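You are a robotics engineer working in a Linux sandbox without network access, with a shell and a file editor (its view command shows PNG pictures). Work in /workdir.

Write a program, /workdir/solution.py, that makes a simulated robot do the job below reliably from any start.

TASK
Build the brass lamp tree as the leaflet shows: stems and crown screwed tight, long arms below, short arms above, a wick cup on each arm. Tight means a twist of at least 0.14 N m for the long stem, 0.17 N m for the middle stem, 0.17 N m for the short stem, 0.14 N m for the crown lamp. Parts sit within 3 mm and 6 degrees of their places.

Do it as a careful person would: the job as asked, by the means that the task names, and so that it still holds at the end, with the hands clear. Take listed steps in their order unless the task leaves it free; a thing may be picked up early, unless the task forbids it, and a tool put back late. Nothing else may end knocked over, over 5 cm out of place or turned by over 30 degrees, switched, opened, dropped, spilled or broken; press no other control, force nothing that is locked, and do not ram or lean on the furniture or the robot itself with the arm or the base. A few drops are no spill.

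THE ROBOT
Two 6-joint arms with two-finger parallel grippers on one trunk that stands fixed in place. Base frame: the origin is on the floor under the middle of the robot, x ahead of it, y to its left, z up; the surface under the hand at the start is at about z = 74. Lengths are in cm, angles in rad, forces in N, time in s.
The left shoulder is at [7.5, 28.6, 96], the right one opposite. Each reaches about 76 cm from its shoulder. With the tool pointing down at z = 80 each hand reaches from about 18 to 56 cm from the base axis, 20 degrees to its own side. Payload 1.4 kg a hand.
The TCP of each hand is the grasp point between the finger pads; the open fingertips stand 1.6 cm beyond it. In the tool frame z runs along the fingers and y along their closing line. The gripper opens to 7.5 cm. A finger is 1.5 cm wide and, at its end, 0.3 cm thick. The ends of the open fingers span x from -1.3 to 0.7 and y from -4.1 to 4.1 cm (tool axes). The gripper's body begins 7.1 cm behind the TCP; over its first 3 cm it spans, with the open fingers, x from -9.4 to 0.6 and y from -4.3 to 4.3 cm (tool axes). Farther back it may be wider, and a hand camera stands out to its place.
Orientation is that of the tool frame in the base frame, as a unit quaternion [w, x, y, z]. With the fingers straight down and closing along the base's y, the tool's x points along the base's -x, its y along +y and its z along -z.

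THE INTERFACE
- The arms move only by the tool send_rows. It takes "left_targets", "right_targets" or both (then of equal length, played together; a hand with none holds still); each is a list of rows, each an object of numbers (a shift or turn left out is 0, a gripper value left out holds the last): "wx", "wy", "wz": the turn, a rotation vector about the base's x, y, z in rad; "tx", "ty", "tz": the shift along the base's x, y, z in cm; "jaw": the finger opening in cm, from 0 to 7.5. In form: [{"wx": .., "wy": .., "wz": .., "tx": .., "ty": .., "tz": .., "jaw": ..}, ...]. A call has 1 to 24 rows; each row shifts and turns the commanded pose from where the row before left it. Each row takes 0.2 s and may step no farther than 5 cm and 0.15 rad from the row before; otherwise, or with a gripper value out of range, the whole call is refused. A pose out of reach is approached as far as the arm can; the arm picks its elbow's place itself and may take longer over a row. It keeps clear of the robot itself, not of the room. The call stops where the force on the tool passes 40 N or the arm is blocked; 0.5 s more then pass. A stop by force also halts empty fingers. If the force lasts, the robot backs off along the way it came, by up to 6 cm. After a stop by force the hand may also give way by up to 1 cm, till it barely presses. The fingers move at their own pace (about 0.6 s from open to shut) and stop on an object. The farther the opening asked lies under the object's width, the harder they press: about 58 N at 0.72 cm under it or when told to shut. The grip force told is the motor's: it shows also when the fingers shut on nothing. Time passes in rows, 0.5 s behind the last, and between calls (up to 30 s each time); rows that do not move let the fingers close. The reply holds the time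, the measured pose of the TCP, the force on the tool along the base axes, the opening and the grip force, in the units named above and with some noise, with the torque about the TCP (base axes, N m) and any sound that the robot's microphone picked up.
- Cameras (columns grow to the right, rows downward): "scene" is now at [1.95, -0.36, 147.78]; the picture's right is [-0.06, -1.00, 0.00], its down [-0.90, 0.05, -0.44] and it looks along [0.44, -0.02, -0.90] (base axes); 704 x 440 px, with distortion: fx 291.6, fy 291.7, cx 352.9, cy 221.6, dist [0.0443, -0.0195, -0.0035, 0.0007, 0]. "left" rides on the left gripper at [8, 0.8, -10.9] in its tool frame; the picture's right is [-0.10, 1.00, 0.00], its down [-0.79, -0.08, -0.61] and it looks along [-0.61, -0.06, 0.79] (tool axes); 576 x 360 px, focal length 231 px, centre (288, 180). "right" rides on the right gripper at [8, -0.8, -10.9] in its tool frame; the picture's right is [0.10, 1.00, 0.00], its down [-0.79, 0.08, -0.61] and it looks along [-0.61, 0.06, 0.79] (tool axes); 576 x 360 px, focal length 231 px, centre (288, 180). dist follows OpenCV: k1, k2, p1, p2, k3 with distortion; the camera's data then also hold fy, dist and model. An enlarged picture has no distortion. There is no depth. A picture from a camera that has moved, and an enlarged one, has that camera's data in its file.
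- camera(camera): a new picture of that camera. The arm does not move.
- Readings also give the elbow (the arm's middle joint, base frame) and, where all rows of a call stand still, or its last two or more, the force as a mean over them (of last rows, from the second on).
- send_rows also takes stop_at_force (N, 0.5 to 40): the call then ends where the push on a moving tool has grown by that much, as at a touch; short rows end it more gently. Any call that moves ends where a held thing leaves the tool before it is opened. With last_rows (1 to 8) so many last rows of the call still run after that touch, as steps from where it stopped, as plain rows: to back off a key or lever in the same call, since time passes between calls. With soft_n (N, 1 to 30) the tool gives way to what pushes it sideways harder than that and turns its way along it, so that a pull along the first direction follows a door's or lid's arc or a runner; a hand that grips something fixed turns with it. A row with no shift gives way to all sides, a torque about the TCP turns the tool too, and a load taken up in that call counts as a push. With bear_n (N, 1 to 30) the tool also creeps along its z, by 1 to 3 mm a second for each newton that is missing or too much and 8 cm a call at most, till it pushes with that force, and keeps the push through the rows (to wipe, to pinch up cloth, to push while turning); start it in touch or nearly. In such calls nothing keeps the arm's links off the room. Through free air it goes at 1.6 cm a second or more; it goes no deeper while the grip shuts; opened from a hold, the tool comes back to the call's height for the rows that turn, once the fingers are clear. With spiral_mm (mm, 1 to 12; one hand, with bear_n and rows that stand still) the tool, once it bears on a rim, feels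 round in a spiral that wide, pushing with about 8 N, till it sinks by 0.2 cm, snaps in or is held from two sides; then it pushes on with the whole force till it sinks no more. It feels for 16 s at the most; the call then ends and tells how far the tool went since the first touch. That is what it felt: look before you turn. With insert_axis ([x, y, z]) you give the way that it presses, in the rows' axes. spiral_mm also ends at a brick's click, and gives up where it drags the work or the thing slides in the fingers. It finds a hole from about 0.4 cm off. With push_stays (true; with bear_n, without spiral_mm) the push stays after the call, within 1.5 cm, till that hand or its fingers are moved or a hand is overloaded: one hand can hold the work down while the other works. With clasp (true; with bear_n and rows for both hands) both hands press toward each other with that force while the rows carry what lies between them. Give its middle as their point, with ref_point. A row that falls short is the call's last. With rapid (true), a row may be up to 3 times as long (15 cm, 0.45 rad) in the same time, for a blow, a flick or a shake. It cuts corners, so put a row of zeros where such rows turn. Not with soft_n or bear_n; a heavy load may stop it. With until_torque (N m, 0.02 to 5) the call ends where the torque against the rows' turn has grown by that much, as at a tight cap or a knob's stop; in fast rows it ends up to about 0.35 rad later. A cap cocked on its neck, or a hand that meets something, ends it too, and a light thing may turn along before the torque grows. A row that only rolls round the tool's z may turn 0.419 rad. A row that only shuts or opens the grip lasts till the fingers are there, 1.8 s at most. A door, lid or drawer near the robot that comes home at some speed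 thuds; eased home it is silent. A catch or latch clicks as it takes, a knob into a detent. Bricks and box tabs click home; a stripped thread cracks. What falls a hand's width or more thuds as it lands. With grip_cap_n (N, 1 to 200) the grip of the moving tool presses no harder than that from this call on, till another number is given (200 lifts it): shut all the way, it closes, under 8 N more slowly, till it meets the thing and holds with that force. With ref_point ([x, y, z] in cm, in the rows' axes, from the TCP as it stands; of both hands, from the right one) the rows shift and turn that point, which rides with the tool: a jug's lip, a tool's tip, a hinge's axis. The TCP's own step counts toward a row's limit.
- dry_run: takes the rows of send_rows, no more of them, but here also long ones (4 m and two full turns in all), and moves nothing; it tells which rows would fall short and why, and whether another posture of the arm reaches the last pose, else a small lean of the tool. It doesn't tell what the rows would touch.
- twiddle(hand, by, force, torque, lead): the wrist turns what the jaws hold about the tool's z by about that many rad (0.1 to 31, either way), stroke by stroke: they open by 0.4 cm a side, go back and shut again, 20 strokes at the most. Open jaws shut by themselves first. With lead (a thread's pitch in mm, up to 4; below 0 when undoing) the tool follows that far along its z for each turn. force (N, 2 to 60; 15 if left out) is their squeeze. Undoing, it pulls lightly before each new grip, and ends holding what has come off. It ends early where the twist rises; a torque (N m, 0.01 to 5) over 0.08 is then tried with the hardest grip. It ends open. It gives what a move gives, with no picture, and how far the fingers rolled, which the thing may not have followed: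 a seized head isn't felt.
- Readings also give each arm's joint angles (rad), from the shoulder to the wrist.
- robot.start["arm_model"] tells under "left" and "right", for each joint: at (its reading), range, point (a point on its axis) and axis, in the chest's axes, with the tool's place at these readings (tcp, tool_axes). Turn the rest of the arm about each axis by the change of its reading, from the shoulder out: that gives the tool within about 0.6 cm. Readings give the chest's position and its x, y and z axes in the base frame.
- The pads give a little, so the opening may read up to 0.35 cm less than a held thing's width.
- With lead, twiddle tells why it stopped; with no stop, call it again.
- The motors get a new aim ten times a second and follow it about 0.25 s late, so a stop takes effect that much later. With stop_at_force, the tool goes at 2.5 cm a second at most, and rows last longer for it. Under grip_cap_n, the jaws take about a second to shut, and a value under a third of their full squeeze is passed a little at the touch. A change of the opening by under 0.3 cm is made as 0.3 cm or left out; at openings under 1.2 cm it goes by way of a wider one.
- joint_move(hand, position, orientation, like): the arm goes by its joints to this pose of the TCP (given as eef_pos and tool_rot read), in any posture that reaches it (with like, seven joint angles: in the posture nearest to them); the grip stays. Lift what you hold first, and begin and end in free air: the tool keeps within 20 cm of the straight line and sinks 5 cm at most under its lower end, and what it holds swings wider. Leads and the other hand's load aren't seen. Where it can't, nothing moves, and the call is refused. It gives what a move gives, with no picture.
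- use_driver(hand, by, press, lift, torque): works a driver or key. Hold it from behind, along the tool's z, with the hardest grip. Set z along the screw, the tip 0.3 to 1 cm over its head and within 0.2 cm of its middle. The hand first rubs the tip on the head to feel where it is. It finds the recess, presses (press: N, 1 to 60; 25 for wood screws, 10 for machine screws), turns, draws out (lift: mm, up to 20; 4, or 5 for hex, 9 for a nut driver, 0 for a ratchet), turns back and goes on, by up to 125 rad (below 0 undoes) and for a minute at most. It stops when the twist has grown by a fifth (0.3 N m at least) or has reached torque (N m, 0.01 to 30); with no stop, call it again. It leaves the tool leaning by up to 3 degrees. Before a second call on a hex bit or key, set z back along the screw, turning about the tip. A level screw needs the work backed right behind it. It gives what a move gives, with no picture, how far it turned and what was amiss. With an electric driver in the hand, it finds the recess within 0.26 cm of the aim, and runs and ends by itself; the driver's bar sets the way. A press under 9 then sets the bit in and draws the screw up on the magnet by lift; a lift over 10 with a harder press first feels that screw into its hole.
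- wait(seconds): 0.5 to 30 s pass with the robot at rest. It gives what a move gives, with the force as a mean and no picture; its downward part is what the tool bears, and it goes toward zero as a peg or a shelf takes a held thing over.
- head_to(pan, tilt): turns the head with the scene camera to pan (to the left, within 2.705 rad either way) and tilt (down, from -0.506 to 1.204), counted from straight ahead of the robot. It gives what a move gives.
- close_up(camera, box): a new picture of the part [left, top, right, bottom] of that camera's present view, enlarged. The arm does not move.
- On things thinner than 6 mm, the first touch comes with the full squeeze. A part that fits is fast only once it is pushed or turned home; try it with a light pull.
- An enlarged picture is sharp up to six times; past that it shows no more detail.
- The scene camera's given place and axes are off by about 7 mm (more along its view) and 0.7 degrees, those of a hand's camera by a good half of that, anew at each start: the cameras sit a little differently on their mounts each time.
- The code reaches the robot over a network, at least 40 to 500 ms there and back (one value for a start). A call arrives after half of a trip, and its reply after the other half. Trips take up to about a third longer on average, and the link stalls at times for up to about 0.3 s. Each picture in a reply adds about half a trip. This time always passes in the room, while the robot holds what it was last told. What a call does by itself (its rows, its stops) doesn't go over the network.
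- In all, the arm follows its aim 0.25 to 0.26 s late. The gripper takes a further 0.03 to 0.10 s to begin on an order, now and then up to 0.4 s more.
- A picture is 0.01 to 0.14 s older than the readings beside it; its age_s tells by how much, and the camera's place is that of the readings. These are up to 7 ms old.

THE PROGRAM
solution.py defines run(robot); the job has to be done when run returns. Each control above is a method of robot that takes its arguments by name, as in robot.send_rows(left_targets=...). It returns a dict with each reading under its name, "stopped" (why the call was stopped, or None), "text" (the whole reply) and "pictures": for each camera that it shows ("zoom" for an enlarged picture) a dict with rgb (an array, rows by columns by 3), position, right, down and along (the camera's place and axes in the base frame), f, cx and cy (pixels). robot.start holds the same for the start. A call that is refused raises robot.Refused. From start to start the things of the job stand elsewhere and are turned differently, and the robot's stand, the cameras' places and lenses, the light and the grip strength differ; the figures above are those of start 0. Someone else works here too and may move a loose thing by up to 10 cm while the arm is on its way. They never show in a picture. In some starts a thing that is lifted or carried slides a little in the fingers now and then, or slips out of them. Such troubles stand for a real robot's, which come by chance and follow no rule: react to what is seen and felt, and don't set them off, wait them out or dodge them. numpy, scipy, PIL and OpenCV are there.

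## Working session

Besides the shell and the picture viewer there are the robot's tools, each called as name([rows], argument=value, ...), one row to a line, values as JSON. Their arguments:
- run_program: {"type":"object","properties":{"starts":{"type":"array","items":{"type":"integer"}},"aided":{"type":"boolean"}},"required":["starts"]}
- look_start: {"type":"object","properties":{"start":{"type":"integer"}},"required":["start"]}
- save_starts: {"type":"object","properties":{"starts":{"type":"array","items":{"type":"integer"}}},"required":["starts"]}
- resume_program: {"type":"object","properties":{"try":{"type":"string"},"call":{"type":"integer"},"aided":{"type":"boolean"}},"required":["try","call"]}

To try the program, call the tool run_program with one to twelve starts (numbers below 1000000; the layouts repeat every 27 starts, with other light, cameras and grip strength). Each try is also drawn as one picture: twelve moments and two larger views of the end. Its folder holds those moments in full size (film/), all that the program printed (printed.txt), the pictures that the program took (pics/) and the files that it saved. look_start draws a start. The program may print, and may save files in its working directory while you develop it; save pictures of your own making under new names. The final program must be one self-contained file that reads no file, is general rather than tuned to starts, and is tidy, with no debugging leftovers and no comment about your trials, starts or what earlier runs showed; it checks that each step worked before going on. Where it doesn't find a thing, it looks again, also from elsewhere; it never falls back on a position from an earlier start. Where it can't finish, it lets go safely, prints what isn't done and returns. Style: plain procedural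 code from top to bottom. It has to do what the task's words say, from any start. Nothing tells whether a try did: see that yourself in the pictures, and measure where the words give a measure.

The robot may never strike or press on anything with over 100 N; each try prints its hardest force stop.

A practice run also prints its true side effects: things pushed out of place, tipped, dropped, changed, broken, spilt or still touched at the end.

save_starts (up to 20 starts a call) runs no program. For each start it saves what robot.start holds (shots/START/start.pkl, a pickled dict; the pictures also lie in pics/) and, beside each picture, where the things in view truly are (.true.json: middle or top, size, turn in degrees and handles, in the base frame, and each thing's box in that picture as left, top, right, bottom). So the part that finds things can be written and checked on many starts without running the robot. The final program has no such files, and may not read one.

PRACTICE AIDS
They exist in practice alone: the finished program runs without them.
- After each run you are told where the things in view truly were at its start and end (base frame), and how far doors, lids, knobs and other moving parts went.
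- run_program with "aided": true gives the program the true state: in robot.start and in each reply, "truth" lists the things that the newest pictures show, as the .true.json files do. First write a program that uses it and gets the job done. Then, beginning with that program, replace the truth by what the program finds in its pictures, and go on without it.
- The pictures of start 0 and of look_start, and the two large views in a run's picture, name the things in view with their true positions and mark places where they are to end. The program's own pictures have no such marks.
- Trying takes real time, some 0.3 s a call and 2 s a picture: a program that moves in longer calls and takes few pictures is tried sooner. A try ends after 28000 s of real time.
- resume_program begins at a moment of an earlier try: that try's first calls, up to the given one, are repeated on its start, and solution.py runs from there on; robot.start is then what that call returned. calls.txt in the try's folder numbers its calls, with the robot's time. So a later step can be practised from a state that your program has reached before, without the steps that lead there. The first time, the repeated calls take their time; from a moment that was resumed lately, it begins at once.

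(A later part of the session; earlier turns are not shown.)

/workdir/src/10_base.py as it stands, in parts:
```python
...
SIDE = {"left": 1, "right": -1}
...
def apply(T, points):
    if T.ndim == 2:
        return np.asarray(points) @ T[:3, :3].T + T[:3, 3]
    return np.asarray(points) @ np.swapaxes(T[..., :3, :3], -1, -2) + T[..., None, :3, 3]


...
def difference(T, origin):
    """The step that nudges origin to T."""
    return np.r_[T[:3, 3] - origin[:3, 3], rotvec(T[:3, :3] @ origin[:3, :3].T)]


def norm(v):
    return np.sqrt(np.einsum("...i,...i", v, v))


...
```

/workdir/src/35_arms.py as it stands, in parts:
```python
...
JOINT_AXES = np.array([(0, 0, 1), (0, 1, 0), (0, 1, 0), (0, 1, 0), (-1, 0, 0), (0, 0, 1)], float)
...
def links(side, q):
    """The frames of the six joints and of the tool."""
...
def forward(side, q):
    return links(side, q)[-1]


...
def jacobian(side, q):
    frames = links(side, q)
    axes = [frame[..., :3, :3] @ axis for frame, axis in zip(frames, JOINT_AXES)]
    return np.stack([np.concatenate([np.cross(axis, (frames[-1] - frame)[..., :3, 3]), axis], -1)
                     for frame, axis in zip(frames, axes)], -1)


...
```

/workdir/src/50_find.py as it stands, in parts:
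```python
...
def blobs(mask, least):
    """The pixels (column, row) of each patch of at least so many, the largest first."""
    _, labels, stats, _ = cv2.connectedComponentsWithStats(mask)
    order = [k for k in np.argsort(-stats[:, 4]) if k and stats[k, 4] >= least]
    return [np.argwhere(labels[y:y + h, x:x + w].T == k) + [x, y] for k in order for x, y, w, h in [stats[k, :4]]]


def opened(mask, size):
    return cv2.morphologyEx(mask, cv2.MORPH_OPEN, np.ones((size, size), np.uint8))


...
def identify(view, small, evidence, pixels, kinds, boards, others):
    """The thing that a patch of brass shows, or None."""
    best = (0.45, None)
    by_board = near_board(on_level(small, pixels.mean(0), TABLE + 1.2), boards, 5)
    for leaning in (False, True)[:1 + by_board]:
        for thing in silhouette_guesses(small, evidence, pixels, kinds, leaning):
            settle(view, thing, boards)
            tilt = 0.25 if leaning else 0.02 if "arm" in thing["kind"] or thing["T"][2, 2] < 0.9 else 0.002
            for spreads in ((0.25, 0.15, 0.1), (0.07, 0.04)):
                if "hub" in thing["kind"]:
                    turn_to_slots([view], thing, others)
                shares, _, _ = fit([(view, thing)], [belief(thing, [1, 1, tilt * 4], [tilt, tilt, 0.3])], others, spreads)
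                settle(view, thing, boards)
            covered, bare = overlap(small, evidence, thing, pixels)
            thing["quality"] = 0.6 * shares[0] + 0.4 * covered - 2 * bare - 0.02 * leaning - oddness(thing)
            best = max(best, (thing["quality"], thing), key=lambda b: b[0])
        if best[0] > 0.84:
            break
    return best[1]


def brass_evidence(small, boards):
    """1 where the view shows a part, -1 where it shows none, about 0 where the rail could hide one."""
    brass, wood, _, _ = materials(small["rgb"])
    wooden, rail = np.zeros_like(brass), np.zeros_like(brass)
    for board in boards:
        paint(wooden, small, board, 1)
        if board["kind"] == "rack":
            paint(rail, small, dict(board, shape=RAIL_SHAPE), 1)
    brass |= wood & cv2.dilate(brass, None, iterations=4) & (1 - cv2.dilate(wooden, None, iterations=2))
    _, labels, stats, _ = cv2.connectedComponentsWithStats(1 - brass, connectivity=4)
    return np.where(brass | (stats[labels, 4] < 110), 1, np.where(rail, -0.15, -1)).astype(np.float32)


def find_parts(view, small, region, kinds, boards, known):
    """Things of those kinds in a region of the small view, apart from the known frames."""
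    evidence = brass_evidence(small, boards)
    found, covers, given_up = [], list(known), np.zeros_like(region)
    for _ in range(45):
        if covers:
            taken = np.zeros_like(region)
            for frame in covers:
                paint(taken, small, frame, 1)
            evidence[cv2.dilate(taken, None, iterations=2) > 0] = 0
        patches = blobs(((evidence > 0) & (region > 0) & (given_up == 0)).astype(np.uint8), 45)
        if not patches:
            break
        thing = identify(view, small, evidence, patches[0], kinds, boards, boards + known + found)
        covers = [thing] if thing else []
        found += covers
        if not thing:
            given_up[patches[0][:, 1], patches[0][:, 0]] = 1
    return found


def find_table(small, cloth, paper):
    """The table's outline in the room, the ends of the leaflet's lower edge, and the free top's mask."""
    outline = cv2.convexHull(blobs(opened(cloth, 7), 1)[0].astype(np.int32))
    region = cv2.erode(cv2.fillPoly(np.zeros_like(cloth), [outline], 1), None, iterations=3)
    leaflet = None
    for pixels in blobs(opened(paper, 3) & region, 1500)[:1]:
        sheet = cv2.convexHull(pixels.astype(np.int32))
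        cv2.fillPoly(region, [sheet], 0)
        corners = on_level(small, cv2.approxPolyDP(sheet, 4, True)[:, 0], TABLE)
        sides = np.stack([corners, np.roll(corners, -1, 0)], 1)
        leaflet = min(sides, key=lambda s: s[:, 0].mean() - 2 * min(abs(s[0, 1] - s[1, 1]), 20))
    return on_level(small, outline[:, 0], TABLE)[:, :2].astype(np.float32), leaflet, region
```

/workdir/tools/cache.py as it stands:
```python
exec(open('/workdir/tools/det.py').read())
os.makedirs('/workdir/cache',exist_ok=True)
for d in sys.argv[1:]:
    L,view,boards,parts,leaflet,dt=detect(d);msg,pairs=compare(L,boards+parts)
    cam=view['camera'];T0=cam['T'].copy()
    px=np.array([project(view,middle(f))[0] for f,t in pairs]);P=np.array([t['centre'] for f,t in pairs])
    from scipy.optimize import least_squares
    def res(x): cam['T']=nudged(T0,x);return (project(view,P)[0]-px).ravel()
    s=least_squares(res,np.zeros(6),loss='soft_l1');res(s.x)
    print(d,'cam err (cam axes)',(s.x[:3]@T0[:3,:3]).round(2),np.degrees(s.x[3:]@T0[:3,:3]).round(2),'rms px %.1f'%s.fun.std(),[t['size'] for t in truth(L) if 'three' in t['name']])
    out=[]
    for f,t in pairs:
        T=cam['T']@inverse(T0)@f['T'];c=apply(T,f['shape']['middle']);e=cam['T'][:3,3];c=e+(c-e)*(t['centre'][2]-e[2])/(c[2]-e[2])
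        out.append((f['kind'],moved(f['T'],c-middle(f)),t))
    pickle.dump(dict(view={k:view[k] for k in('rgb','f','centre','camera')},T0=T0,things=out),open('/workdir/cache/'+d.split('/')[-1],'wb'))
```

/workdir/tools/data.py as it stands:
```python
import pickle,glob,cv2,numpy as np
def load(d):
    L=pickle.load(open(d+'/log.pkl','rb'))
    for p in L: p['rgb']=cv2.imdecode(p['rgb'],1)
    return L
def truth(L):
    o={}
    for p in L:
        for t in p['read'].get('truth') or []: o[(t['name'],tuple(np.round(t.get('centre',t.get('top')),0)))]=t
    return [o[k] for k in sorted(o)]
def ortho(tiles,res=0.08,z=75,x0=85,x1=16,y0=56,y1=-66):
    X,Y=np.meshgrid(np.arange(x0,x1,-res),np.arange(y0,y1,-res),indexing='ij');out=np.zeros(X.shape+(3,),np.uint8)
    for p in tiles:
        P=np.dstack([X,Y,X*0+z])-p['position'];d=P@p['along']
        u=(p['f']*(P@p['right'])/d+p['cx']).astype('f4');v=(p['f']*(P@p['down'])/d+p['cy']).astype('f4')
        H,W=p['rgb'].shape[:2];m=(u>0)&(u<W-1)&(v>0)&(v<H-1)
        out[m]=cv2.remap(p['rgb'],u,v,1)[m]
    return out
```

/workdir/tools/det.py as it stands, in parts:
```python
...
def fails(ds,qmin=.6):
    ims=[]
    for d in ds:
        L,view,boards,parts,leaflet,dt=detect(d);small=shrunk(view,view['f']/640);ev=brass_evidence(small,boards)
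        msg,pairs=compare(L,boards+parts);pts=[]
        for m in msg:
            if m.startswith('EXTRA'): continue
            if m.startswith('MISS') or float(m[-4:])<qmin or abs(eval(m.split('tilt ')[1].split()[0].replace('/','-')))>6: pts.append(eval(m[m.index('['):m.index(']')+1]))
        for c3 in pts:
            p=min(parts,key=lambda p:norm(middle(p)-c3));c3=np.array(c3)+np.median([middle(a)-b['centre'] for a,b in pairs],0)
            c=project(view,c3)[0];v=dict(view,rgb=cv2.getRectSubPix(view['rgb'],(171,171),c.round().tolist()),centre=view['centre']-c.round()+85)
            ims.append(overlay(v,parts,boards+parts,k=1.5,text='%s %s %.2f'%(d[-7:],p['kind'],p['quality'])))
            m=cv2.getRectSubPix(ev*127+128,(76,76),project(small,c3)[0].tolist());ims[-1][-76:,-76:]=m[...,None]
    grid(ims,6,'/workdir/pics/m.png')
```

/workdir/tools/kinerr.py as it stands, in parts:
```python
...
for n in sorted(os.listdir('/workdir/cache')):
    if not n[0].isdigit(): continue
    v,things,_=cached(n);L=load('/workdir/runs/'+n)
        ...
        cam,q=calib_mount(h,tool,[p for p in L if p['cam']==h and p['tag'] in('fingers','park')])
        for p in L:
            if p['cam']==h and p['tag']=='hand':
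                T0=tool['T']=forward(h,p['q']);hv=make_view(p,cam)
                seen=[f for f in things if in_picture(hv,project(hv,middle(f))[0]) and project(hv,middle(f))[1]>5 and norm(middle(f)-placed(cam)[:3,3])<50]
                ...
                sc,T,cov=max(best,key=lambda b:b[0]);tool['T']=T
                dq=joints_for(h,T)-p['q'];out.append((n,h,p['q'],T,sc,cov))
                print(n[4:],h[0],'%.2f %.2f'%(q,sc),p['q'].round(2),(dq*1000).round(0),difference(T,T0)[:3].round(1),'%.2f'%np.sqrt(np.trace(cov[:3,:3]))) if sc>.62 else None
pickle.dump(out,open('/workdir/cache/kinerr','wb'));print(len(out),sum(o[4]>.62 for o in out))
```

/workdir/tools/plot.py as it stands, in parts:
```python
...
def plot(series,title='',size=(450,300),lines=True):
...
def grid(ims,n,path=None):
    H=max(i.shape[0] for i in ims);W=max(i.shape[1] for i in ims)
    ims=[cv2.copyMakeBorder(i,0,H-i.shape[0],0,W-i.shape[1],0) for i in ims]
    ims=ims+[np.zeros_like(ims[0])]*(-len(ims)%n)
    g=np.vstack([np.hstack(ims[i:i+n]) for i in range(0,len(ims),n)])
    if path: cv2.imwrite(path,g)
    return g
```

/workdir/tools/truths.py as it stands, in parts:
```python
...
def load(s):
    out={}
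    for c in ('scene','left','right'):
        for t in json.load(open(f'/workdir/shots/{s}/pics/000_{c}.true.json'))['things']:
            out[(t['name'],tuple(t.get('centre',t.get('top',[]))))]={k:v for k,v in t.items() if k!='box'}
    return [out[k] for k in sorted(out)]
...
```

run_program(starts=[14,15,16,17,18,19,20,21,22,23,24,25], aided=true)

```text
start 14: the program ran to its end; ended at 289 s after 160 calls; force stops 0; side effects: none; picture: runs/011_start14/film.png
truly, at the start (base frame, cm): lamp foot middle [50.6, 3.4, 76.4], turned 80.0 degrees; four-slot hub middle [37.9, 21.8, 74.9], turned -106.0 degrees; long lamp arm middle [54.5, -10.5, 76.2], turned 152.0 degrees; wick cup middle [38.4, 14.1, 75.4], turned 37.0 degrees; long lamp arm middle [63.7, 1.6, 75.4], turned -128.0 degrees; wick cup middle [38.5, -11.9, 75.4], turned -110.0 degrees; long lamp arm middle [63.6, -6.4, 75.4], turned -29.0 degrees; wick cup middle [41.2, -33.8, 75.4], turned -157.0 degrees; long lamp arm middle [36.6, -22.3, 75.4], turned 85.0 degrees; wick cup middle [77.6, -30.4, 75.4], turned -145.0 degrees; three-slot hub middle [47.2, 30.5, 74.9], turned 4.0 degrees; short lamp arm middle [65.0, -20.8, 75.2], turned -51.0 degrees; wick cup middle [51.5, 17.2, 75.4], turned -128.0 degrees; short lamp arm middle [48.5, -38.5, 75.2], turned -56.0 degrees; wick cup middle [48.3, -30.9, 75.4], turned 102.0 degrees; short lamp arm middle [57.0, -32.8, 76.0], turned -132.0 degrees
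truly, at the end (base frame, cm): lamp foot middle [50.6, 3.4, 76.4], turned 80.0 degrees; four-slot hub middle [37.9, 21.8, 74.9], turned -106.0 degrees; long lamp arm middle [54.5, -10.5, 76.2], turned 152.0 degrees; wick cup middle [38.4, 14.1, 75.4], turned 37.0 degrees; long lamp arm middle [63.7, 1.6, 75.4], turned -128.0 degrees; long lamp arm middle [63.6, -6.4, 75.4], turned -29.0 degrees; three-slot hub middle [47.2, 30.5, 74.9], turned 4.0 degrees; wick cup middle [51.5, 17.2, 75.4], turned -128.0 degrees; wick cup middle [43.3, -19.9, 75.4], turned 100.0 degrees; middle stem middle [41.2, 8.4, 75.2], turned 1.0 degrees; short stem middle [58.1, 15.6, 75.1], turned 160.0 degrees; crown lamp middle [37.2, 42.5, 76.7], turned 154.0 degrees

start 15: the program ran to its end; ended at 255 s after 161 calls; force stops 0; side effects: none; picture: runs/011_start15/film.png
truly, at the start (base frame, cm): lamp foot middle [44.3, -12.4, 76.4], turned -95.0 degrees; four-slot hub middle [22.7, 12.9, 74.9], turned 0.0 degrees; long lamp arm middle [57.6, -25.0, 75.4], turned 78.0 degrees; wick cup middle [37.2, -24.8, 75.4], turned -60.0 degrees; long lamp arm middle [40.7, -58.2, 75.4], turned 59.0 degrees; wick cup middle [22.2, -25.0, 75.4], turned 158.0 degrees; long lamp arm middle [51.3, -21.0, 74.5], turned 163.0 degrees; wick cup middle [63.7, -34.0, 75.4], turned 6.0 degrees; long lamp arm middle [54.3, -13.0, 75.4], turned 97.0 degrees; wick cup middle [38.9, -47.4, 75.4], turned -173.0 degrees; three-slot hub middle [33.4, 14.4, 74.9], turned 157.0 degrees; short lamp arm middle [59.4, -41.1, 75.2], turned 177.0 degrees; wick cup middle [24.4, -10.9, 75.4], turned 54.0 degrees; short lamp arm middle [25.8, -50.1, 75.2], turned -48.0 degrees;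 wick cup middle [32.1, -10.5, 75.4], turned 108.0 degrees; short lamp arm middle [44.7, -31.3, 75.3], turned 80.0 degrees
truly, at the end (base frame, cm): lamp foot middle [44.3, -12.4, 76.4], turned -95.0 degrees; four-slot hub middle [22.7, 12.9, 74.9], turned 0.0 degrees; wick cup middle [37.2, -24.8, 75.4], turned -60.0 degrees; long lamp arm middle [40.7, -58.2, 75.4], turned 59.0 degrees; wick cup middle [22.2, -25.0, 75.4], turned 158.0 degrees; long lamp arm middle [51.3, -21.0, 74.5], turned 163.0 degrees; wick cup middle [38.9, -47.4, 75.4], turned -173.0 degrees; three-slot hub middle [33.4, 14.4, 74.9], turned 157.0 degrees; short lamp arm middle [25.8, -50.1, 75.2], turned -48.0 degrees; wick cup middle [32.1, -10.5, 75.4], turned 108.0 degrees; short lamp arm middle [44.7, -31.3, 75.3], turned 80.0 degrees; wick cup middle [31.4, -40.3, 75.4], turned -147.0 degrees; long stem middle [37.1, -2.5, 75.3], turned -172.0 degrees; short stem middle [50.6, 6.4, 75.1], turned -94.0 degrees

start 16: the program ran to its end; ended at 257 s after 165 calls; force stops 0; side effects: none; picture: runs/011_start16/film.png
truly, at the start (base frame, cm): lamp foot middle [50.8, 5.6, 76.4], turned 178.0 degrees; four-slot hub middle [51.4, 42.0, 74.9], turned 107.0 degrees; long lamp arm middle [50.6, -8.9, 76.2], turned 106.0 degrees; wick cup middle [31.7, -9.4, 75.4], turned -106.0 degrees; long lamp arm middle [48.1, -39.4, 75.4], turned 177.0 degrees; wick cup middle [40.6, -14.8, 75.4], turned -84.0 degrees; long lamp arm middle [67.0, -30.1, 75.4], turned -95.0 degrees; wick cup middle [42.5, -33.5, 75.4], turned -134.0 degrees; wick cup middle [42.5, -25.1, 75.4], turned 180.0 degrees; three-slot hub middle [42.2, -6.1, 74.9], turned -54.0 degrees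; short lamp arm middle [52.9, -22.5, 76.0], turned -120.0 degrees; wick cup middle [68.4, -1.5, 75.4], turned 10.0 degrees; short lamp arm middle [68.6, -19.8, 75.2], turned -178.0 degrees; wick cup middle [31.1, -25.7, 75.4], turned 137.0 degrees; short lamp arm middle [51.3, -32.9, 75.1], turned 74.0 degrees; wick cup middle [49.2, -47.1, 75.4], turned 106.0 degrees
truly, at the end (base frame, cm): lamp foot middle [50.8, 5.6, 76.4], turned 178.0 degrees; long lamp arm middle [50.6, -8.9, 76.2], turned 106.0 degrees; three-slot hub middle [42.2, -6.1, 74.9], turned -54.0 degrees; wick cup middle [68.4, -1.5, 75.4], turned 10.0 degrees; short lamp arm middle [68.6, -19.8, 75.2], turned -178.0 degrees; middle stem middle [39.0, 4.3, 75.2], turned 113.0 degrees; short stem middle [31.9, 31.2, 75.1], turned -157.0 degrees

start 17: the program ran to its end; ended at 255 s after 162 calls; force stops 0; side effects: none; picture: runs/011_start17/film.png
truly, at the start (base frame, cm): lamp foot middle [60.5, 9.5, 76.4], turned 94.0 degrees; four-slot hub middle [36.6, 19.0, 74.9], turned 162.0 degrees; long lamp arm middle [36.9, 3.7, 75.4], turned 115.0 degrees; wick cup middle [44.0, 11.0, 75.4], turned 151.0 degrees; long lamp arm middle [52.1, -5.9, 75.4], turned 44.0 degrees; wick cup middle [41.8, -16.8, 75.4], turned -159.0 degrees; long lamp arm middle [41.0, -38.8, 75.4], turned -79.0 degrees; wick cup middle [32.8, -6.8, 75.4], turned 94.0 degrees; long lamp arm middle [67.1, -4.4, 75.4], turned 109.0 degrees; wick cup middle [68.7, -21.0, 75.4], turned 15.0 degrees; three-slot hub middle [49.5, 28.2, 74.9], turned 75.0 degrees; short lamp arm middle [58.5, -41.7, 75.2], turned 67.0 degrees; wick cup middle [38.3, -24.1, 75.4], turned -113.0 degrees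; short lamp arm middle [50.0, -40.6, 75.2], turned 12.0 degrees; wick cup middle [33.0, -34.8, 75.4], turned -123.0 degrees; short lamp arm middle [41.3, -6.5, 75.2], turned 172.0 degrees
truly, at the end (base frame, cm): lamp foot middle [60.5, 9.5, 76.4], turned 94.0 degrees; four-slot hub middle [36.6, 19.0, 74.9], turned 162.0 degrees; long lamp arm middle [36.9, 3.7, 75.4], turned 115.0 degrees; wick cup middle [44.0, 11.0, 75.4], turned 151.0 degrees; long lamp arm middle [52.1, -5.9, 75.4], turned 44.0 degrees; long lamp arm middle [41.0, -38.8, 75.4], turned -79.0 degrees; long lamp arm middle [67.1, -4.4, 75.4], turned 109.0 degrees; wick cup middle [68.7, -21.0, 75.4], turned 15.0 degrees; three-slot hub middle [49.5, 28.2, 74.9], turned 75.0 degrees; short lamp arm middle [58.5, -41.7, 75.2], turned 67.0 degrees; short lamp arm middle [50.0, -40.6, 75.2], turned 12.0 degrees; short lamp arm middle [41.3, -6.5, 75.2], turned 172.0 degrees; long stem middle [34.0, 30.4, 75.3], turned 138.0 degrees; middle stem middle [50.6, 20.9, 75.2], turned -146.0 degrees

start 18: the program ran to its end; ended at 242 s after 159 calls; force stops 0; side effects: none; picture: runs/011_start18/film.png
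truly, at the start (base frame, cm): lamp foot middle [59.7, 9.1, 76.4], turned 46.0 degrees; four-slot hub middle [61.6, 48.2, 74.9], turned -3.0 degrees; long lamp arm middle [60.4, -40.7, 75.4], turned -105.0 degrees; wick cup middle [47.2, -5.7, 75.4], turned -121.0 degrees; long lamp arm middle [60.2, -8.1, 75.9], turned -104.0 degrees; wick cup middle [40.0, -17.7, 75.4], turned -93.0 degrees; long lamp arm middle [57.0, -21.9, 75.4], turned -87.0 degrees; wick cup middle [46.6, -18.6, 75.4], turned -106.0 degrees; long lamp arm middle [47.2, -38.3, 75.4], turned 174.0 degrees; wick cup middle [51.1, -31.7, 75.4], turned 48.0 degrees; three-slot hub middle [38.4, 12.4, 74.9], turned -157.0 degrees; short lamp arm middle [72.9, -3.9, 75.2], turned 120.0 degrees; wick cup middle [37.8, 3.1, 75.4], turned -165.0 degrees; short lamp arm middle [43.0, -30.5, 75.2], turned 63.0 degrees; wick cup middle [44.0, 2.5, 75.4], turned 180.0 degrees; short lamp arm middle [71.8, -34.5, 75.2], turned -42.0 degrees
truly, at the end (base frame, cm): lamp foot middle [59.7, 9.1, 76.4], turned 46.0 degrees; wick cup middle [47.2, -5.7, 75.4], turned -121.0 degrees; long lamp arm middle [60.2, -8.1, 75.9], turned -104.0 degrees; three-slot hub middle [38.4, 12.4, 74.9], turned -157.0 degrees; wick cup middle [44.0, 2.5, 75.4], turned 180.0 degrees

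start 19: the program ran to its end; ended at 246 s after 161 calls; force stops 0; side effects: none; picture: runs/011_start19/film.png
truly, at the start (base frame, cm): lamp foot middle [29.8, 9.7, 76.4], turned -105.0 degrees; four-slot hub middle [45.5, 10.8, 74.9], turned 173.0 degrees; long lamp arm middle [44.7, -35.1, 75.4], turned 82.0 degrees; wick cup middle [36.3, -11.6, 75.4], turned -58.0 degrees; long lamp arm middle [55.3, -5.6, 75.4], turned -77.0 degrees; wick cup middle [25.8, -27.9, 75.4], turned -165.0 degrees; long lamp arm middle [48.0, -14.5, 75.4], turned -44.0 degrees; wick cup middle [37.9, -25.4, 75.4], turned 17.0 degrees; long lamp arm middle [25.6, -39.7, 75.4], turned 113.0 degrees; wick cup middle [27.6, -17.9, 75.4], turned 99.0 degrees; three-slot hub middle [31.1, 32.0, 74.9], turned -85.0 degrees; short lamp arm middle [59.4, -26.3, 75.2], turned -91.0 degrees; wick cup middle [49.2, -0.1, 75.4], turned -165.0 degrees; short lamp arm middle [56.4, -53.7, 75.2], turned 39.0 degrees; wick cup middle [35.1, -43.7, 75.4], turned -13.0 degrees; short lamp arm middle [60.1, -38.1, 75.2], turned 160.0 degrees
truly, at the end (base frame, cm): lamp foot middle [29.8, 9.7, 76.4], turned -105.0 degrees; four-slot hub middle [45.5, 10.8, 74.9], turned 173.0 degrees; long lamp arm middle [44.7, -35.1, 75.4], turned 82.0 degrees; wick cup middle [36.3, -11.6, 75.4], turned -58.0 degrees; long lamp arm middle [55.3, -5.6, 75.4], turned -77.0 degrees; long lamp arm middle [48.0, -14.5, 75.4], turned -44.0 degrees; wick cup middle [37.9, -25.4, 75.4], turned 17.0 degrees; wick cup middle [27.6, -17.9, 75.4], turned 99.0 degrees; three-slot hub middle [31.1, 32.0, 74.9], turned -85.0 degrees; wick cup middle [49.2, -0.1, 75.4], turned -165.0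 degrees; short lamp arm middle [56.4, -53.7, 75.2], turned 39.0 degrees; wick cup middle [35.1, -43.7, 75.4], turned -13.0 degrees; short lamp arm middle [60.1, -38.1, 75.2], turned 160.0 degrees; wick cup middle [42.3, -57.7, 75.4], turned 168.0 degrees; long stem middle [59.4, 14.0, 75.3], turned -159.0 degrees; short stem middle [31.1, -1.8, 75.1], turned 158.0 degrees

start 20: the program ran to its end; ended at 238 s after 158 calls; force stops 0; side effects: none; picture: runs/011_start20/film.png
truly, at the start (base frame, cm): lamp foot middle [51.5, 4.2, 76.4], turned 12.0 degrees; four-slot hub middle [25.9, 3.9, 74.9], turned 61.0 degrees; long lamp arm middle [35.5, -16.3, 75.4], turned 102.0 degrees; wick cup middle [26.2, -9.3, 75.4], turned -165.0 degrees; long lamp arm middle [55.4, -35.8, 75.4], turned 68.0 degrees; wick cup middle [56.3, -10.7, 75.4], turned 31.0 degrees; long lamp arm middle [39.5, -42.0, 75.4], turned 99.0 degrees; wick cup middle [26.0, -38.9, 75.4], turned 16.0 degrees; long lamp arm middle [43.1, -10.4, 75.4], turned 2.0 degrees; wick cup middle [32.4, -48.4, 75.4], turned -115.0 degrees; three-slot hub middle [23.6, 16.4, 74.9], turned 140.0 degrees; short lamp arm middle [46.8, -34.6, 75.3], turned 158.0 degrees; wick cup middle [31.7, -31.5, 75.4], turned 57.0 degrees; short lamp arm middle [57.4, -17.7, 75.2], turned -168.0 degrees; wick cup middle [38.5, -27.3, 75.4], turned 170.0 degrees; short lamp arm middle [51.6, -46.2, 75.2], turned 157.0 degrees
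truly, at the end (base frame, cm): lamp foot middle [51.5, 4.2, 76.4], turned 12.0 degrees; wick cup middle [56.3, -10.7, 75.4], turned 31.0 degrees; short lamp arm middle [57.4, -17.7, 75.2], turned -168.0 degrees; wick cup middle [63.5, -26.3, 75.4], turned -19.0 degrees; long stem middle [28.7, 23.6, 75.3], turned 53.0 degrees; middle stem middle [32.5, 36.8, 75.2], turned 179.0 degrees; short stem middle [38.4, 8.5, 75.1], turned -73.0 degrees; crown lamp middle [66.9, 26.9, 76.7], turned -49.0 degrees

start 21: the program ran to its end; ended at 263 s after 159 calls; force stops 0; side effects: none; picture: runs/011_start21/film.png
truly, at the start (base frame, cm): lamp foot middle [46.5, 1.0, 76.4], turned 84.0 degrees; four-slot hub middle [65.9, -0.6, 74.9], turned 2.0 degrees; long lamp arm middle [58.6, -14.7, 75.4], turned -167.0 degrees; wick cup middle [45.9, -18.4, 75.4], turned -26.0 degrees; long lamp arm middle [67.9, -46.5, 75.4], turned -142.0 degrees; wick cup middle [41.9, -52.4, 75.4], turned 5.0 degrees; long lamp arm middle [33.1, -8.7, 75.4], turned 101.0 degrees; wick cup middle [44.4, -31.2, 75.4], turned -175.0 degrees; long lamp arm middle [67.8, -8.1, 75.4], turned 167.0 degrees; wick cup middle [58.4, -56.4, 75.4], turned 80.0 degrees; three-slot hub middle [53.9, 31.3, 74.9], turned -95.0 degrees; short lamp arm middle [58.2, -7.3, 75.2], turned 134.0 degrees; wick cup middle [41.3, -40.8, 75.4], turned 156.0 degrees; short lamp arm middle [66.2, -28.3, 75.2], turned -93.0 degrees; wick cup middle [37.0, -23.8, 75.4], turned 82.0 degrees; short lamp arm middle [48.4, -38.1, 75.2], turned 41.0 degrees
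truly, at the end (base frame, cm): lamp foot middle [50.3, 9.9, 76.4], turned 79.0 degrees; four-slot hub middle [65.9, -0.6, 74.9], turned 2.0 degrees; wick cup middle [41.9, -52.4, 75.4], turned 5.0 degrees; long lamp arm middle [67.8, -8.1, 75.4], turned 167.0 degrees; three-slot hub middle [53.9, 31.3, 74.9], turned -95.0 degrees; long stem middle [60.6, 24.9, 75.3], turned 14.0 degrees; middle stem middle [31.9, 5.9, 75.2], turned -98.0 degrees; crown lamp middle [34.2, 27.0, 76.7], turned -166.0 degrees

start 22: the program ran to its end; ended at 271 s after 161 calls; force stops 0; side effects: none; picture: runs/011_start22/film.png
truly, at the start (base frame, cm): lamp foot middle [54.2, -12.9, 76.4], turned 160.0 degrees; four-slot hub middle [68.7, -8.0, 74.9], turned -158.0 degrees; long lamp arm middle [64.9, -0.2, 75.4], turned 7.0 degrees; wick cup middle [46.1, -49.3, 75.4], turned 92.0 degrees; long lamp arm middle [33.5, -13.4, 75.4], turned 106.0 degrees; wick cup middle [40.3, -37.7, 75.4], turned -129.0 degrees; long lamp arm middle [53.2, -48.9, 75.7], turned -120.0 degrees; wick cup middle [68.9, -26.7, 75.4], turned 165.0 degrees; long lamp arm middle [54.6, -39.8, 76.2], turned -88.0 degrees; wick cup middle [49.4, -60.7, 75.4], turned -63.0 degrees; three-slot hub middle [46.8, 10.3, 74.9], turned -63.0 degrees; short lamp arm middle [36.3, -31.2, 75.2], turned 145.0 degrees; wick cup middle [41.2, -5.3, 75.4], turned -146.0 degrees; short lamp arm middle [49.6, -36.2, 75.2], turned 88.0 degrees; wick cup middle [29.1, -37.5, 75.4], turned 38.0 degrees; short lamp arm middle [59.5, -55.9, 75.2], turned 114.0 degrees
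truly, at the end (base frame, cm): lamp foot middle [54.2, -12.9, 76.4], turned 160.0 degrees; four-slot hub middle [68.7, -8.0, 74.9], turned -158.0 degrees; wick cup middle [49.4, -60.7, 75.4], turned -63.0 degrees; three-slot hub middle [46.8, 10.3, 74.9], turned -63.0 degrees; long stem middle [35.2, 0.6, 75.3], turned -88.0 degrees; middle stem middle [36.4, 13.3, 75.2], turned 177.0 degrees; crown lamp middle [67.6, 24.3, 76.7], turned 46.0 degrees

start 23: the program ran to its end; ended at 326 s after 164 calls; force stops 0; side effects: none; picture: runs/011_start23/film.png
truly, at the start (base frame, cm): lamp foot middle [53.4, -9.6, 76.4], turned -96.0 degrees; four-slot hub middle [53.3, 5.8, 74.9], turned -79.0 degrees; long lamp arm middle [38.3, -0.9, 75.4], turned -136.0 degrees; wick cup middle [70.5, -24.6, 75.4], turned 172.0 degrees; long lamp arm middle [48.3, -44.2, 75.4], turned -26.0 degrees; wick cup middle [34.4, -17.4, 75.4], turned -44.0 degrees; long lamp arm middle [31.4, -38.1, 75.4], turned -137.0 degrees; wick cup middle [75.2, -41.3, 75.4], turned 57.0 degrees; long lamp arm middle [38.5, -48.2, 75.4], turned -52.0 degrees; wick cup middle [43.2, -21.0, 75.4], turned 145.0 degrees; three-slot hub middle [68.6, 9.0, 74.9], turned 164.0 degrees; short lamp arm middle [48.9, -36.2, 74.5], turned -8.0 degrees; wick cup middle [46.2, 7.8, 75.4], turned -172.0 degrees; short lamp arm middle [55.3, -54.4, 75.2], turned 58.0 degrees; wick cup middle [30.1, -6.0, 75.4], turned -37.0 degrees; short lamp arm middle [67.4, -34.3, 75.2], turned 131.0 degrees
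truly, at the end (base frame, cm): lamp foot middle [55.0, -3.9, 76.4], turned -95.0 degrees; four-slot hub middle [53.3, 5.8, 74.9], turned -79.0 degrees; long lamp arm middle [38.3, -0.9, 75.4], turned -136.0 degrees; wick cup middle [70.5, -24.6, 75.4], turned 172.0 degrees; wick cup middle [34.4, -17.4, 75.4], turned -44.0 degrees; wick cup middle [75.2, -41.3, 75.4], turned 57.0 degrees; wick cup middle [43.2, -21.0, 75.4], turned 145.0 degrees; three-slot hub middle [68.6, 9.0, 74.9], turned 164.0 degrees; wick cup middle [46.2, 7.8, 75.4], turned -172.0 degrees; short lamp arm middle [55.3, -54.4, 75.2], turned 58.0 degrees; wick cup middle [30.1, -6.0, 75.4], turned -37.0 degrees; short lamp arm middle [67.4, -34.3, 75.2], turned 131.0 degrees; long stem middle [40.8, 33.1, 75.3], turned -100.0 degrees; middle stem middle [64.3, -13.4, 75.2], turned -97.0 degrees; crown lamp middle [41.8, 21.5, 76.7], turned 96.0 degrees

start 24: the program ran to its end; ended at 254 s after 163 calls; force stops 0; side effects: none; picture: runs/011_start24/film.png
truly, at the start (base frame, cm): lamp foot middle [45.5, 1.0, 76.4], turned 95.0 degrees; four-slot hub middle [36.8, 18.1, 74.9], turned -156.0 degrees; long lamp arm middle [54.2, -8.9, 77.1], turned 178.0 degrees; wick cup middle [28.5, 6.3, 75.4], turned 147.0 degrees; long lamp arm middle [42.4, -41.7, 75.4], turned 159.0 degrees; wick cup middle [29.3, -22.1, 75.4], turned 47.0 degrees; long lamp arm middle [33.4, -6.5, 75.4], turned -105.0 degrees; wick cup middle [64.3, -30.8, 75.4], turned -4.0 degrees; long lamp arm middle [31.1, -41.7, 75.4], turned -58.0 degrees; three-slot hub middle [41.2, 29.7, 74.9], turned 34.0 degrees; short lamp arm middle [53.7, -14.1, 75.3], turned -131.0 degrees;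 wick cup middle [36.0, -32.4, 75.4], turned 68.0 degrees; short lamp arm middle [54.0, -24.6, 75.3], turned -96.0 degrees; wick cup middle [37.4, -21.0, 75.4], turned -71.0 degrees; short lamp arm middle [54.2, -46.5, 75.2], turned 178.0 degrees; wick cup middle [44.2, -30.3, 75.4], turned 99.0 degrees
truly, at the end (base frame, cm): lamp foot middle [45.5, 1.0, 76.4], turned 95.0 degrees; four-slot hub middle [36.8, 18.1, 74.9], turned -156.0 degrees; three-slot hub middle [41.2, 29.7, 74.9], turned 34.0 degrees; long stem middle [56.4, 37.4, 75.3], turned -41.0 degrees; middle stem middle [31.5, 31.5, 75.2], turned -71.0 degrees; short stem middle [61.5, 9.6, 75.1], turned 4.0 degrees

start 25: the program ran to its end; ended at 266 s after 159 calls; force stops 0; side effects: none; picture: runs/011_start25/film.png
truly, at the start (base frame, cm): lamp foot middle [46.7, 7.4, 76.4], turned -92.0 degrees; four-slot hub middle [42.9, 22.0, 74.9], turned -112.0 degrees; long lamp arm middle [62.8, 5.0, 75.4], turned 123.0 degrees; wick cup middle [64.1, -8.6, 75.4], turned -20.0 degrees; long lamp arm middle [63.5, -31.0, 75.4], turned -146.0 degrees; wick cup middle [63.2, -23.6, 75.4], turned 169.0 degrees; long lamp arm middle [47.5, -35.5, 75.9], turned 56.0 degrees; wick cup middle [39.5, -31.7, 75.4], turned 85.0 degrees; long lamp arm middle [56.5, 10.0, 75.4], turned 81.0 degrees; wick cup middle [41.4, -18.3, 75.4], turned -151.0 degrees; three-slot hub middle [33.0, 44.6, 74.9], turned -45.0 degrees; short lamp arm middle [47.3, -26.5, 75.7], turned 36.0 degrees; wick cup middle [39.5, -5.3, 75.4], turned 174.0 degrees; short lamp arm middle [37.4, -39.4, 75.2], turned 146.0 degrees; wick cup middle [26.1, -22.7, 75.4], turned -147.0 degrees; short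 lamp arm middle [53.3, -24.7, 75.3], turned -86.0 degrees
truly, at the end (base frame, cm): lamp foot middle [46.7, 7.4, 76.4], turned -92.0 degrees; four-slot hub middle [42.9, 22.0, 74.9], turned -112.0 degrees; long lamp arm middle [62.8, 5.0, 75.4], turned 123.0 degrees; long lamp arm middle [56.5, 10.0, 75.4], turned 81.0 degrees; three-slot hub middle [33.0, 44.6, 74.9], turned -45.0 degrees; long stem middle [62.7, 27.9, 75.3], turned 167.0 degrees
```

```bash
cd /workdir && cat > /tmp/a.py <<'E'
exec(open('/workdir/tools/dev.py').read())
P=[dict(p,run=d) for d in sorted(glob.glob('runs/011_*')) for p in pickle.load(open(d+'/log.pkl','rb')) if p['tag']=='hand']
E=np.array([p['E'] for p in P]);print(np.sqrt((E**2).mean(0))*1000)
X=np.array([[jacobian(p['cam'],p['q'])[:3]@e for e in p['E']] for p in P]);print(np.percentile(norm(X[...,:2]),[50,90,99],axis=0)*10)
Lg=np.array([p['lags'][2] for p in P]);W=np.array([p['way'] for p in P]);Q=np.array([p['q'] for p in P])
ims=[]
for j in range(6):
    x=[Q[:,0],26.4*np.sin(Q[:,1])+15*np.sin(Q[:,1]+Q[:,2]-.24),np.sin(Q[:,1]+Q[:,2]-.24)+.3*np.sin(Q[:,1:4].sum(1)),np.sin(Q[:,1:4].sum(1)),Q[:,4],Q[:,5]][j]
    ims.append(plot([(x[k*16:k*16+16],Lg[k*16:k*16+16,j]*1000) for k in range(7)],'lag %d'%j,lines=False))
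grid(ims,3,'pics/m2.png')
E
timeout 100 python /tmp/a.py; (timeout 400 python tools/det.py runs/011_start1* > /tmp/o1 2>&1 &  timeout 400 python tools/det.py runs/011_start2* > /tmp/o2 2>&1; wait); cat /tmp/o1 /tmp/o2
```

```text
[[4.207 9.952 9.629 8.485 8.211 8.52 ]
 [3.841 5.111 7.392 5.96  3.646 5.874]
 [3.707 5.13  7.59  5.348 3.512 4.104]]
[[2.482 1.621 1.534]
 [4.839 3.493 3.138]
 [7.521 5.162 4.679]]
runs/011_start14 2 22 10.4s medq 0.88 [ 71. -14.  74.  28.]
    EXTRA short stem [82. 55. 75.] q0.50
runs/011_start15 1 6 3.2s medq 0.84 [64. -5. 66. 14.]
    MISS foot [44.3, -12.4, 76.4] t0
    MISS long arm [40.7, -58.2, 75.4] t6
    MISS long arm [51.3, -21.0, 74.5] t90
    MISS long arm [54.3, -13.0, 75.4] t6
    MISS long arm [57.6, -25.0, 75.4] t6
    MISS short arm [25.8, -50.1, 75.2] t15
    MISS short arm [44.7, -31.3, 75.3] t90
    MISS short arm [59.4, -41.1, 75.2] t15
    MISS rack [47.5, -37.0, 75.6] t0
    MISS cup [22.2, -25.0, 75.4] t0
    MISS cup [24.4, -10.9, 75.4] t0
    MISS cup [31.4, -40.3, 75.4] t0
    MISS cup [32.1, -10.5, 75.4] t0
    MISS cup [37.2, -24.8, 75.4] t0
    MISS cup [38.9, -47.4, 75.4] t0
    MISS cup [63.7, -34.0, 75.4] t0
runs/011_start16 2 21 7.1s medq 0.88 [ 77. -18.  77.  25.]
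    MISS short stem [31.9, 31.2, 75.1] t87
runs/011_start17 2 21 7.1s medq 0.89 [ 74. -14.  78.  29.]
runs/011_start18 2 21 8.0s medq 0.85 [ 75. -12.  79.  29.]
    foot [59.7, 9.1, 76.4] err [-0.1 -0.   0.1] tilt 0/0 q0.67
    long arm [60.4, -40.7, 75.4] err [ 0.2 -0.2 -0.3] tilt 9/6 q0.88
runs/011_start19 2 21 7.3s medq 0.90 [ 65. -21.  68.  22.]
    short arm [60.1, -38.1, 75.2] err [ 0. -0. -0.] tilt 17/15 q0.70
runs/011_start20 2 21 7.7s medq 0.88 [ 67. -22.  65.  21.]
    MISS long stem [28.7, 23.6, 75.3] t96
runs/011_start21 2 21 6.3s medq 0.90 [ 77. -28.  75.  14.]
    MISS foot [50.3, 9.9, 76.4] t0
runs/011_start22 2 21 8.2s medq 0.87 [ 77. -25.  75.  17.]
runs/011_start23 2 21 7.3s medq 0.90 [ 76. -17.  75.  26.]
    MISS foot [55.0, -3.9, 76.4] t0
    MISS long arm [38.5, -48.2, 75.4] t6
    EXTRA short arm [ 40. -50.  75.] q0.74
runs/011_start24 1 9 3.0s medq 0.86 [66. -5. 67. 21.]
    MISS long arm [31.1, -41.7, 75.4] t6
    MISS long arm [42.4, -41.7, 75.4] t6
    MISS long arm [54.2, -8.9, 77.1] t2
    MISS short arm [54.2, -46.5, 75.2] t15
    MISS short arm [54.0, -24.6, 75.3] t90
    MISS short arm [53.7, -14.1, 75.3] t90
    MISS rack [54.0, -21.5, 75.6] t0
    MISS cup [29.3, -22.1, 75.4] t0
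    MISS cup [36.0, -32.4, 75.4] t0
    MISS cup [37.4, -21.0, 75.4] t0
    MISS cup [44.2, -30.3, 75.4] t0
    MISS cup [53.9, -40.1, 75.4] t0
    MISS cup [64.3, -30.8, 75.4] t0
runs/011_start25 2 21 8.8s medq 0.88 [ 69. -14.  69.  28.]
    foot [46.7, 7.4, 76.4] err [ 0. -0.  0.] tilt 0/0 q0.48
```

View /workdir/pics/m2.png

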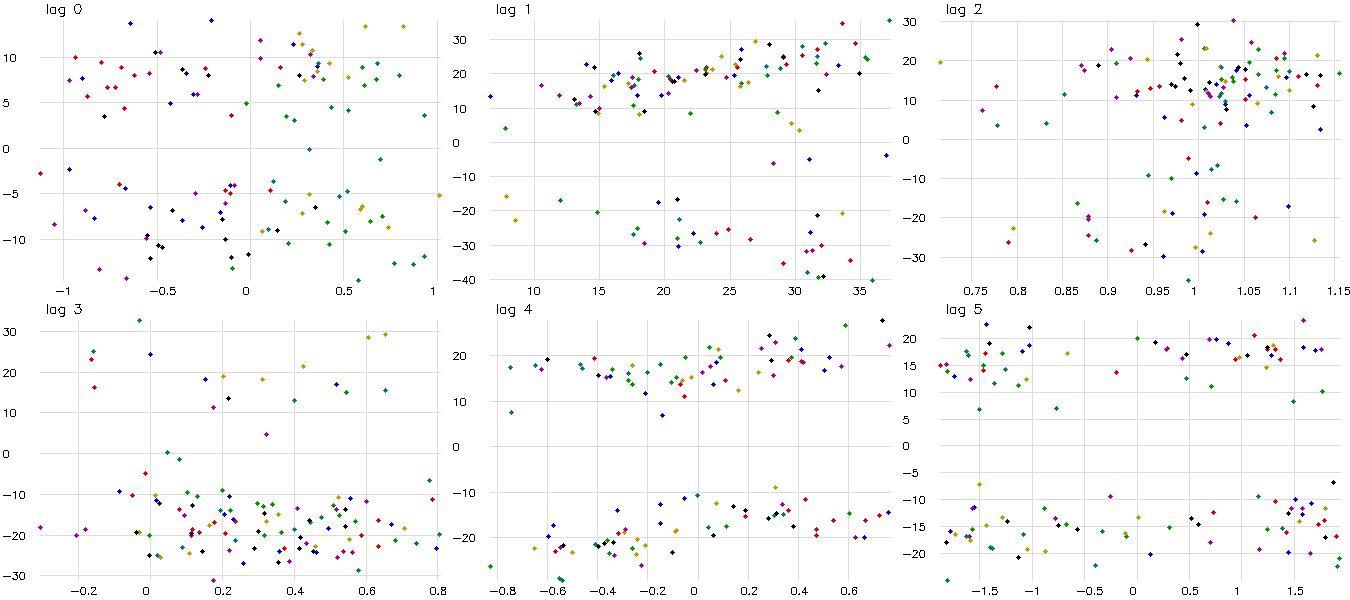

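```bash
cd /workdir && python - <<'E'
s=open('tools/data.py').read()
s=s.replace("    for p in L:\n        for t in","    for p in L:\n        if p['tag']=='hand' and 'way' in p: break\n        for t in")
open('tools/data.py','w').write(s)
s=open('src/50_find.py').read()
s=s.replace("""    outline = cv2.convexHull(blobs(opened(cloth, 7), 1)[0].astype(np.int32))
""","""    green = 1 - opened(1 - opened(cloth, 7), 25)
    outline = cv2.convexHull(blobs(green, 1)[0].astype(np.int32))
""")
open('src/50_find.py','w').write(s)
s=open('tools/kinerr.py').read()
s=s.replace("if not n[0].isdigit(): continue","if not n.startswith(sys.argv[1]): continue").replace("cache/kinerr'","cache/kinerr'+sys.argv[1]").replace("T,sc,cov))","T,sc,cov,p.get('way')))")
open('tools/kinerr.py','w').write(s)
E
(timeout 500 python tools/cache.py runs/011_start1* >/dev/null && timeout 400 python tools/kinerr.py 011_start1 | tail -1) & (timeout 500 python tools/cache.py runs/011_start2* > /dev/null && timeout 400 python tools/kinerr.py 011_start2 | tail -1); wait; timeout 100 python -c "
exec(open('tools/det.py').read());fails(['runs/011_start%d'%k for k in (15,23,24,25)])"
```

```text
163 159
171 165
```

View /workdir/pics/m.png

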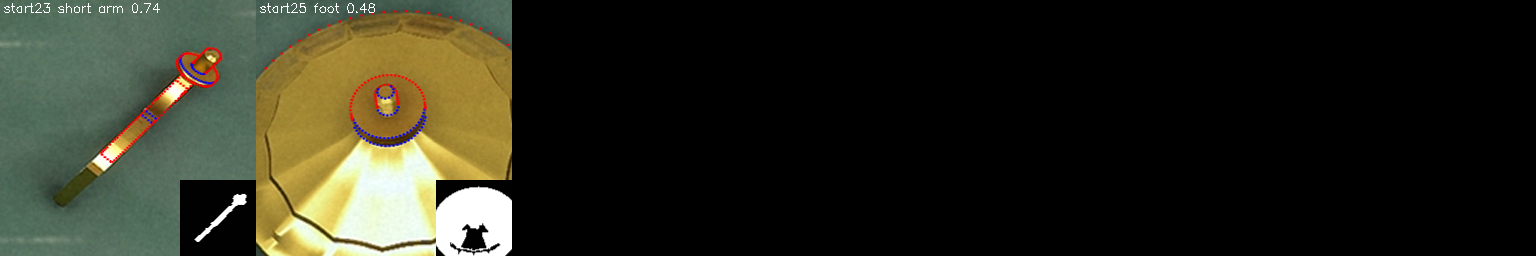

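```bash
cd /workdir && python - <<'E'
s=open('src/50_find.py').read()
s=s.replace("""    brass |= wood & cv2.dilate(brass, None, iterations=4) & (1 - cv2.dilate(wooden, None, iterations=2))
""","""    pale = wood & cv2.dilate(brass, None, iterations=4) | (small["rgb"][..., 0] > 200) & region
    brass |= pale & (1 - cv2.dilate(wooden, None, iterations=2))
""").replace("def brass_evidence(small, boards):","def brass_evidence(small, region, boards):").replace("= brass_evidence(small, boards)","= brass_evidence(small, region, boards)")
s=s.replace("    best = (0.45, None)\n","    best = (0, {\"quality\": 0})\n").replace("""(thing["quality"], thing), key=lambda b: b[0])
        if best[0] > 0.84:
            break
    return best[1]""","""(thing["quality"] + 0.5 * covered, thing), key=lambda b: b[0])
        if best[1]["quality"] > 0.84:
            break
    return best[1] if best[1]["quality"] > 0.52 else None""")
open('src/50_find.py','w').write(s)
E
sed -i 's/ev=brass_evidence(small,boards)/ev=brass_evidence(small,find_table(small,*materials(small["rgb"])[2:])[2],boards)/' tools/det.py
cat > tools/kinfit.py <<'E'
exec(open('/workdir/tools/dev.py').read())
O=[o for k in('1','2') for o in pickle.load(open('/workdir/cache/kinerr011_start'+k,'rb')) if np.sqrt(np.trace(o[5][3:,3:]))<.003 and o[4]>.64]
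G={}
for o in O: G.setdefault(o[:2],[]).append(o)
G={k:g for k,g in G.items() if len(g)>=9};print(len(O),len(G))
def blk(R): return np.kron(np.eye(2),R)
P=np.eye(6)[:,:3]
def grav(h,q):
    F=links(h,q);ms=[(1,(0,0,13),1.2),(2,(-4,0,12),1.0),(3,(-2,0,5),.45),(4,(0,0,2),.37),(6,(-4,0,-9),.7)];t=np.zeros(6)
    for k,c,m in ms:
        p=apply(F[k],c)
        for j in range(min(k,5)+1): t[j]+=np.cross(p-F[j][:3,3],[0,0,-9.81*m])@(F[j][:3,:3]@JOINT_AXES[j])/100
    return t
def base_rot(h,q):
    p=forward(h,q)[:3,3]-[6,30*SIDE[h],96];return np.vstack([np.cross(np.eye(3),p).T,np.eye(3)])
J=jacobian
terms={'j':lambda h,q,w:J(h,q)*.02,'bp':lambda h,q,w:P,'tool':lambda h,q,w:blk(forward(h,q)[:3,:3])@np.diag([.05,.05,.05,.002,.002,.002]),
'g':lambda h,q,w:J(h,q)*grav(h,q)*[0,.002,.002,.01,.01,.01],'way':lambda h,q,w:J(h,q)*w*.003,'sg':lambda h,q,w:J(h,q)*np.tanh(grav(h,q)/.05)*.004,'gain':lambda h,q,w:J(h,q)*q*.01,'br':lambda h,q,w:base_rot(h,q)*.005,
'sin':lambda h,q,w:np.c_[J(h,q)*np.sin(q),J(h,q)*np.cos(q)]*.01}
def test(names,show=False):
    R=[];X=[]
    for k,g in G.items():
        w=np.r_[[1/.05]*3,[1/.002]*3];A=[np.hstack([terms[n](o[1],o[2],o[6]) for n in names])*w[:,None] for o in g];b=[difference(o[3],forward(o[1],o[2]))*w for o in g]
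        for i in range(len(g)+1):
            AA=np.vstack(A[:i]+A[i+1:]);bb=np.concatenate(b[:i]+b[i+1:]);u=np.ones(len(bb))
            for _ in range(4): x=np.linalg.solve(AA.T@(AA*u[:,None])+np.eye(AA.shape[1]),AA.T@(bb*u));u=np.repeat(1/(1+((bb-AA@x).reshape(-1,6)**2).mean(1)/4),6)
            if i<len(g): R.append((b[i]-A[i]@x)/w)
        X.append(x)
    print(names,1.48*np.median(abs(np.array(R)),0)*[10,10,10,1e3,1e3,1e3])
    if show: print(np.mean(X,0).round(2),np.std(X,0).round(2),sep='\n')
    return np.array(X),np.array(R)
E
cat > /tmp/a.py <<'E'
exec(open('/workdir/tools/kinfit.py').read())
B=['j','bp','tool'];test(B,1)
for n in ('g','way','sg','gain','br','sin'): test(B+[n])
test(B+['g','way','sg'],1)
test(B+['g','way','sg','gain'])
E
timeout 300 python /tmp/a.py
```

```text
240 16
['j', 'bp', 'tool'] [0.989 1.412 1.153 6.019 4.663 4.122]
[ 0.02  0.08  0.11  0.15 -0.3  -0.75  0.07  0.09 -0.05  0.56  0.28 -0.72  0.09 -0.95 -0.12]
[0.41 0.26 0.35 2.01 1.09 1.81 0.98 0.23 0.18 0.62 0.62 0.42 1.18 0.97 0.21]
['j', 'bp', 'tool', 'g'] [0.851 1.407 1.095 5.266 4.231 4.008]
['j', 'bp', 'tool', 'way'] [1.057 1.049 1.334 6.089 4.807 2.311]
['j', 'bp', 'tool', 'sg'] [0.975 1.441 1.166 6.288 4.301 4.15 ]
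['j', 'bp', 'tool', 'gain'] [0.908 1.375 1.055 5.721 4.851 4.356]
['j', 'bp', 'tool', 'br'] [0.95  1.174 0.727 4.492 3.444 3.441]
['j', 'bp', 'tool', 'sin'] [1.    1.364 1.103 5.893 4.602 4.897]
['j', 'bp', 'tool', 'g', 'way', 'sg'] [0.923 1.096 1.269 5.787 4.228 2.411]
[ 0.01 -0.49  0.16  0.19 -0.3  -0.73  0.13  0.11 -0.15  0.49  0.26 -0.42  0.01 -0.95 -0.12  0.    0.46  0.01  0.47 -0.27 -0.01 -0.61 -0.28  0.06  0.13 -0.    0.14  0.   -0.1   0.03  0.41  0.28 -0.07]
[0.38 0.32 0.24 1.92 1.1  1.82 0.95 0.23 0.17 0.42 0.49 0.53 1.16 1.22 0.2  0.   0.39 0.61 0.48 0.85 0.06 0.25 0.44 0.37 0.35 0.36 0.4  0.   0.06 0.05 0.47 0.45 0.47]
['j', 'bp', 'tool', 'g', 'way', 'sg', 'gain'] [0.896 1.09  1.14  5.333 4.623 2.828]
```

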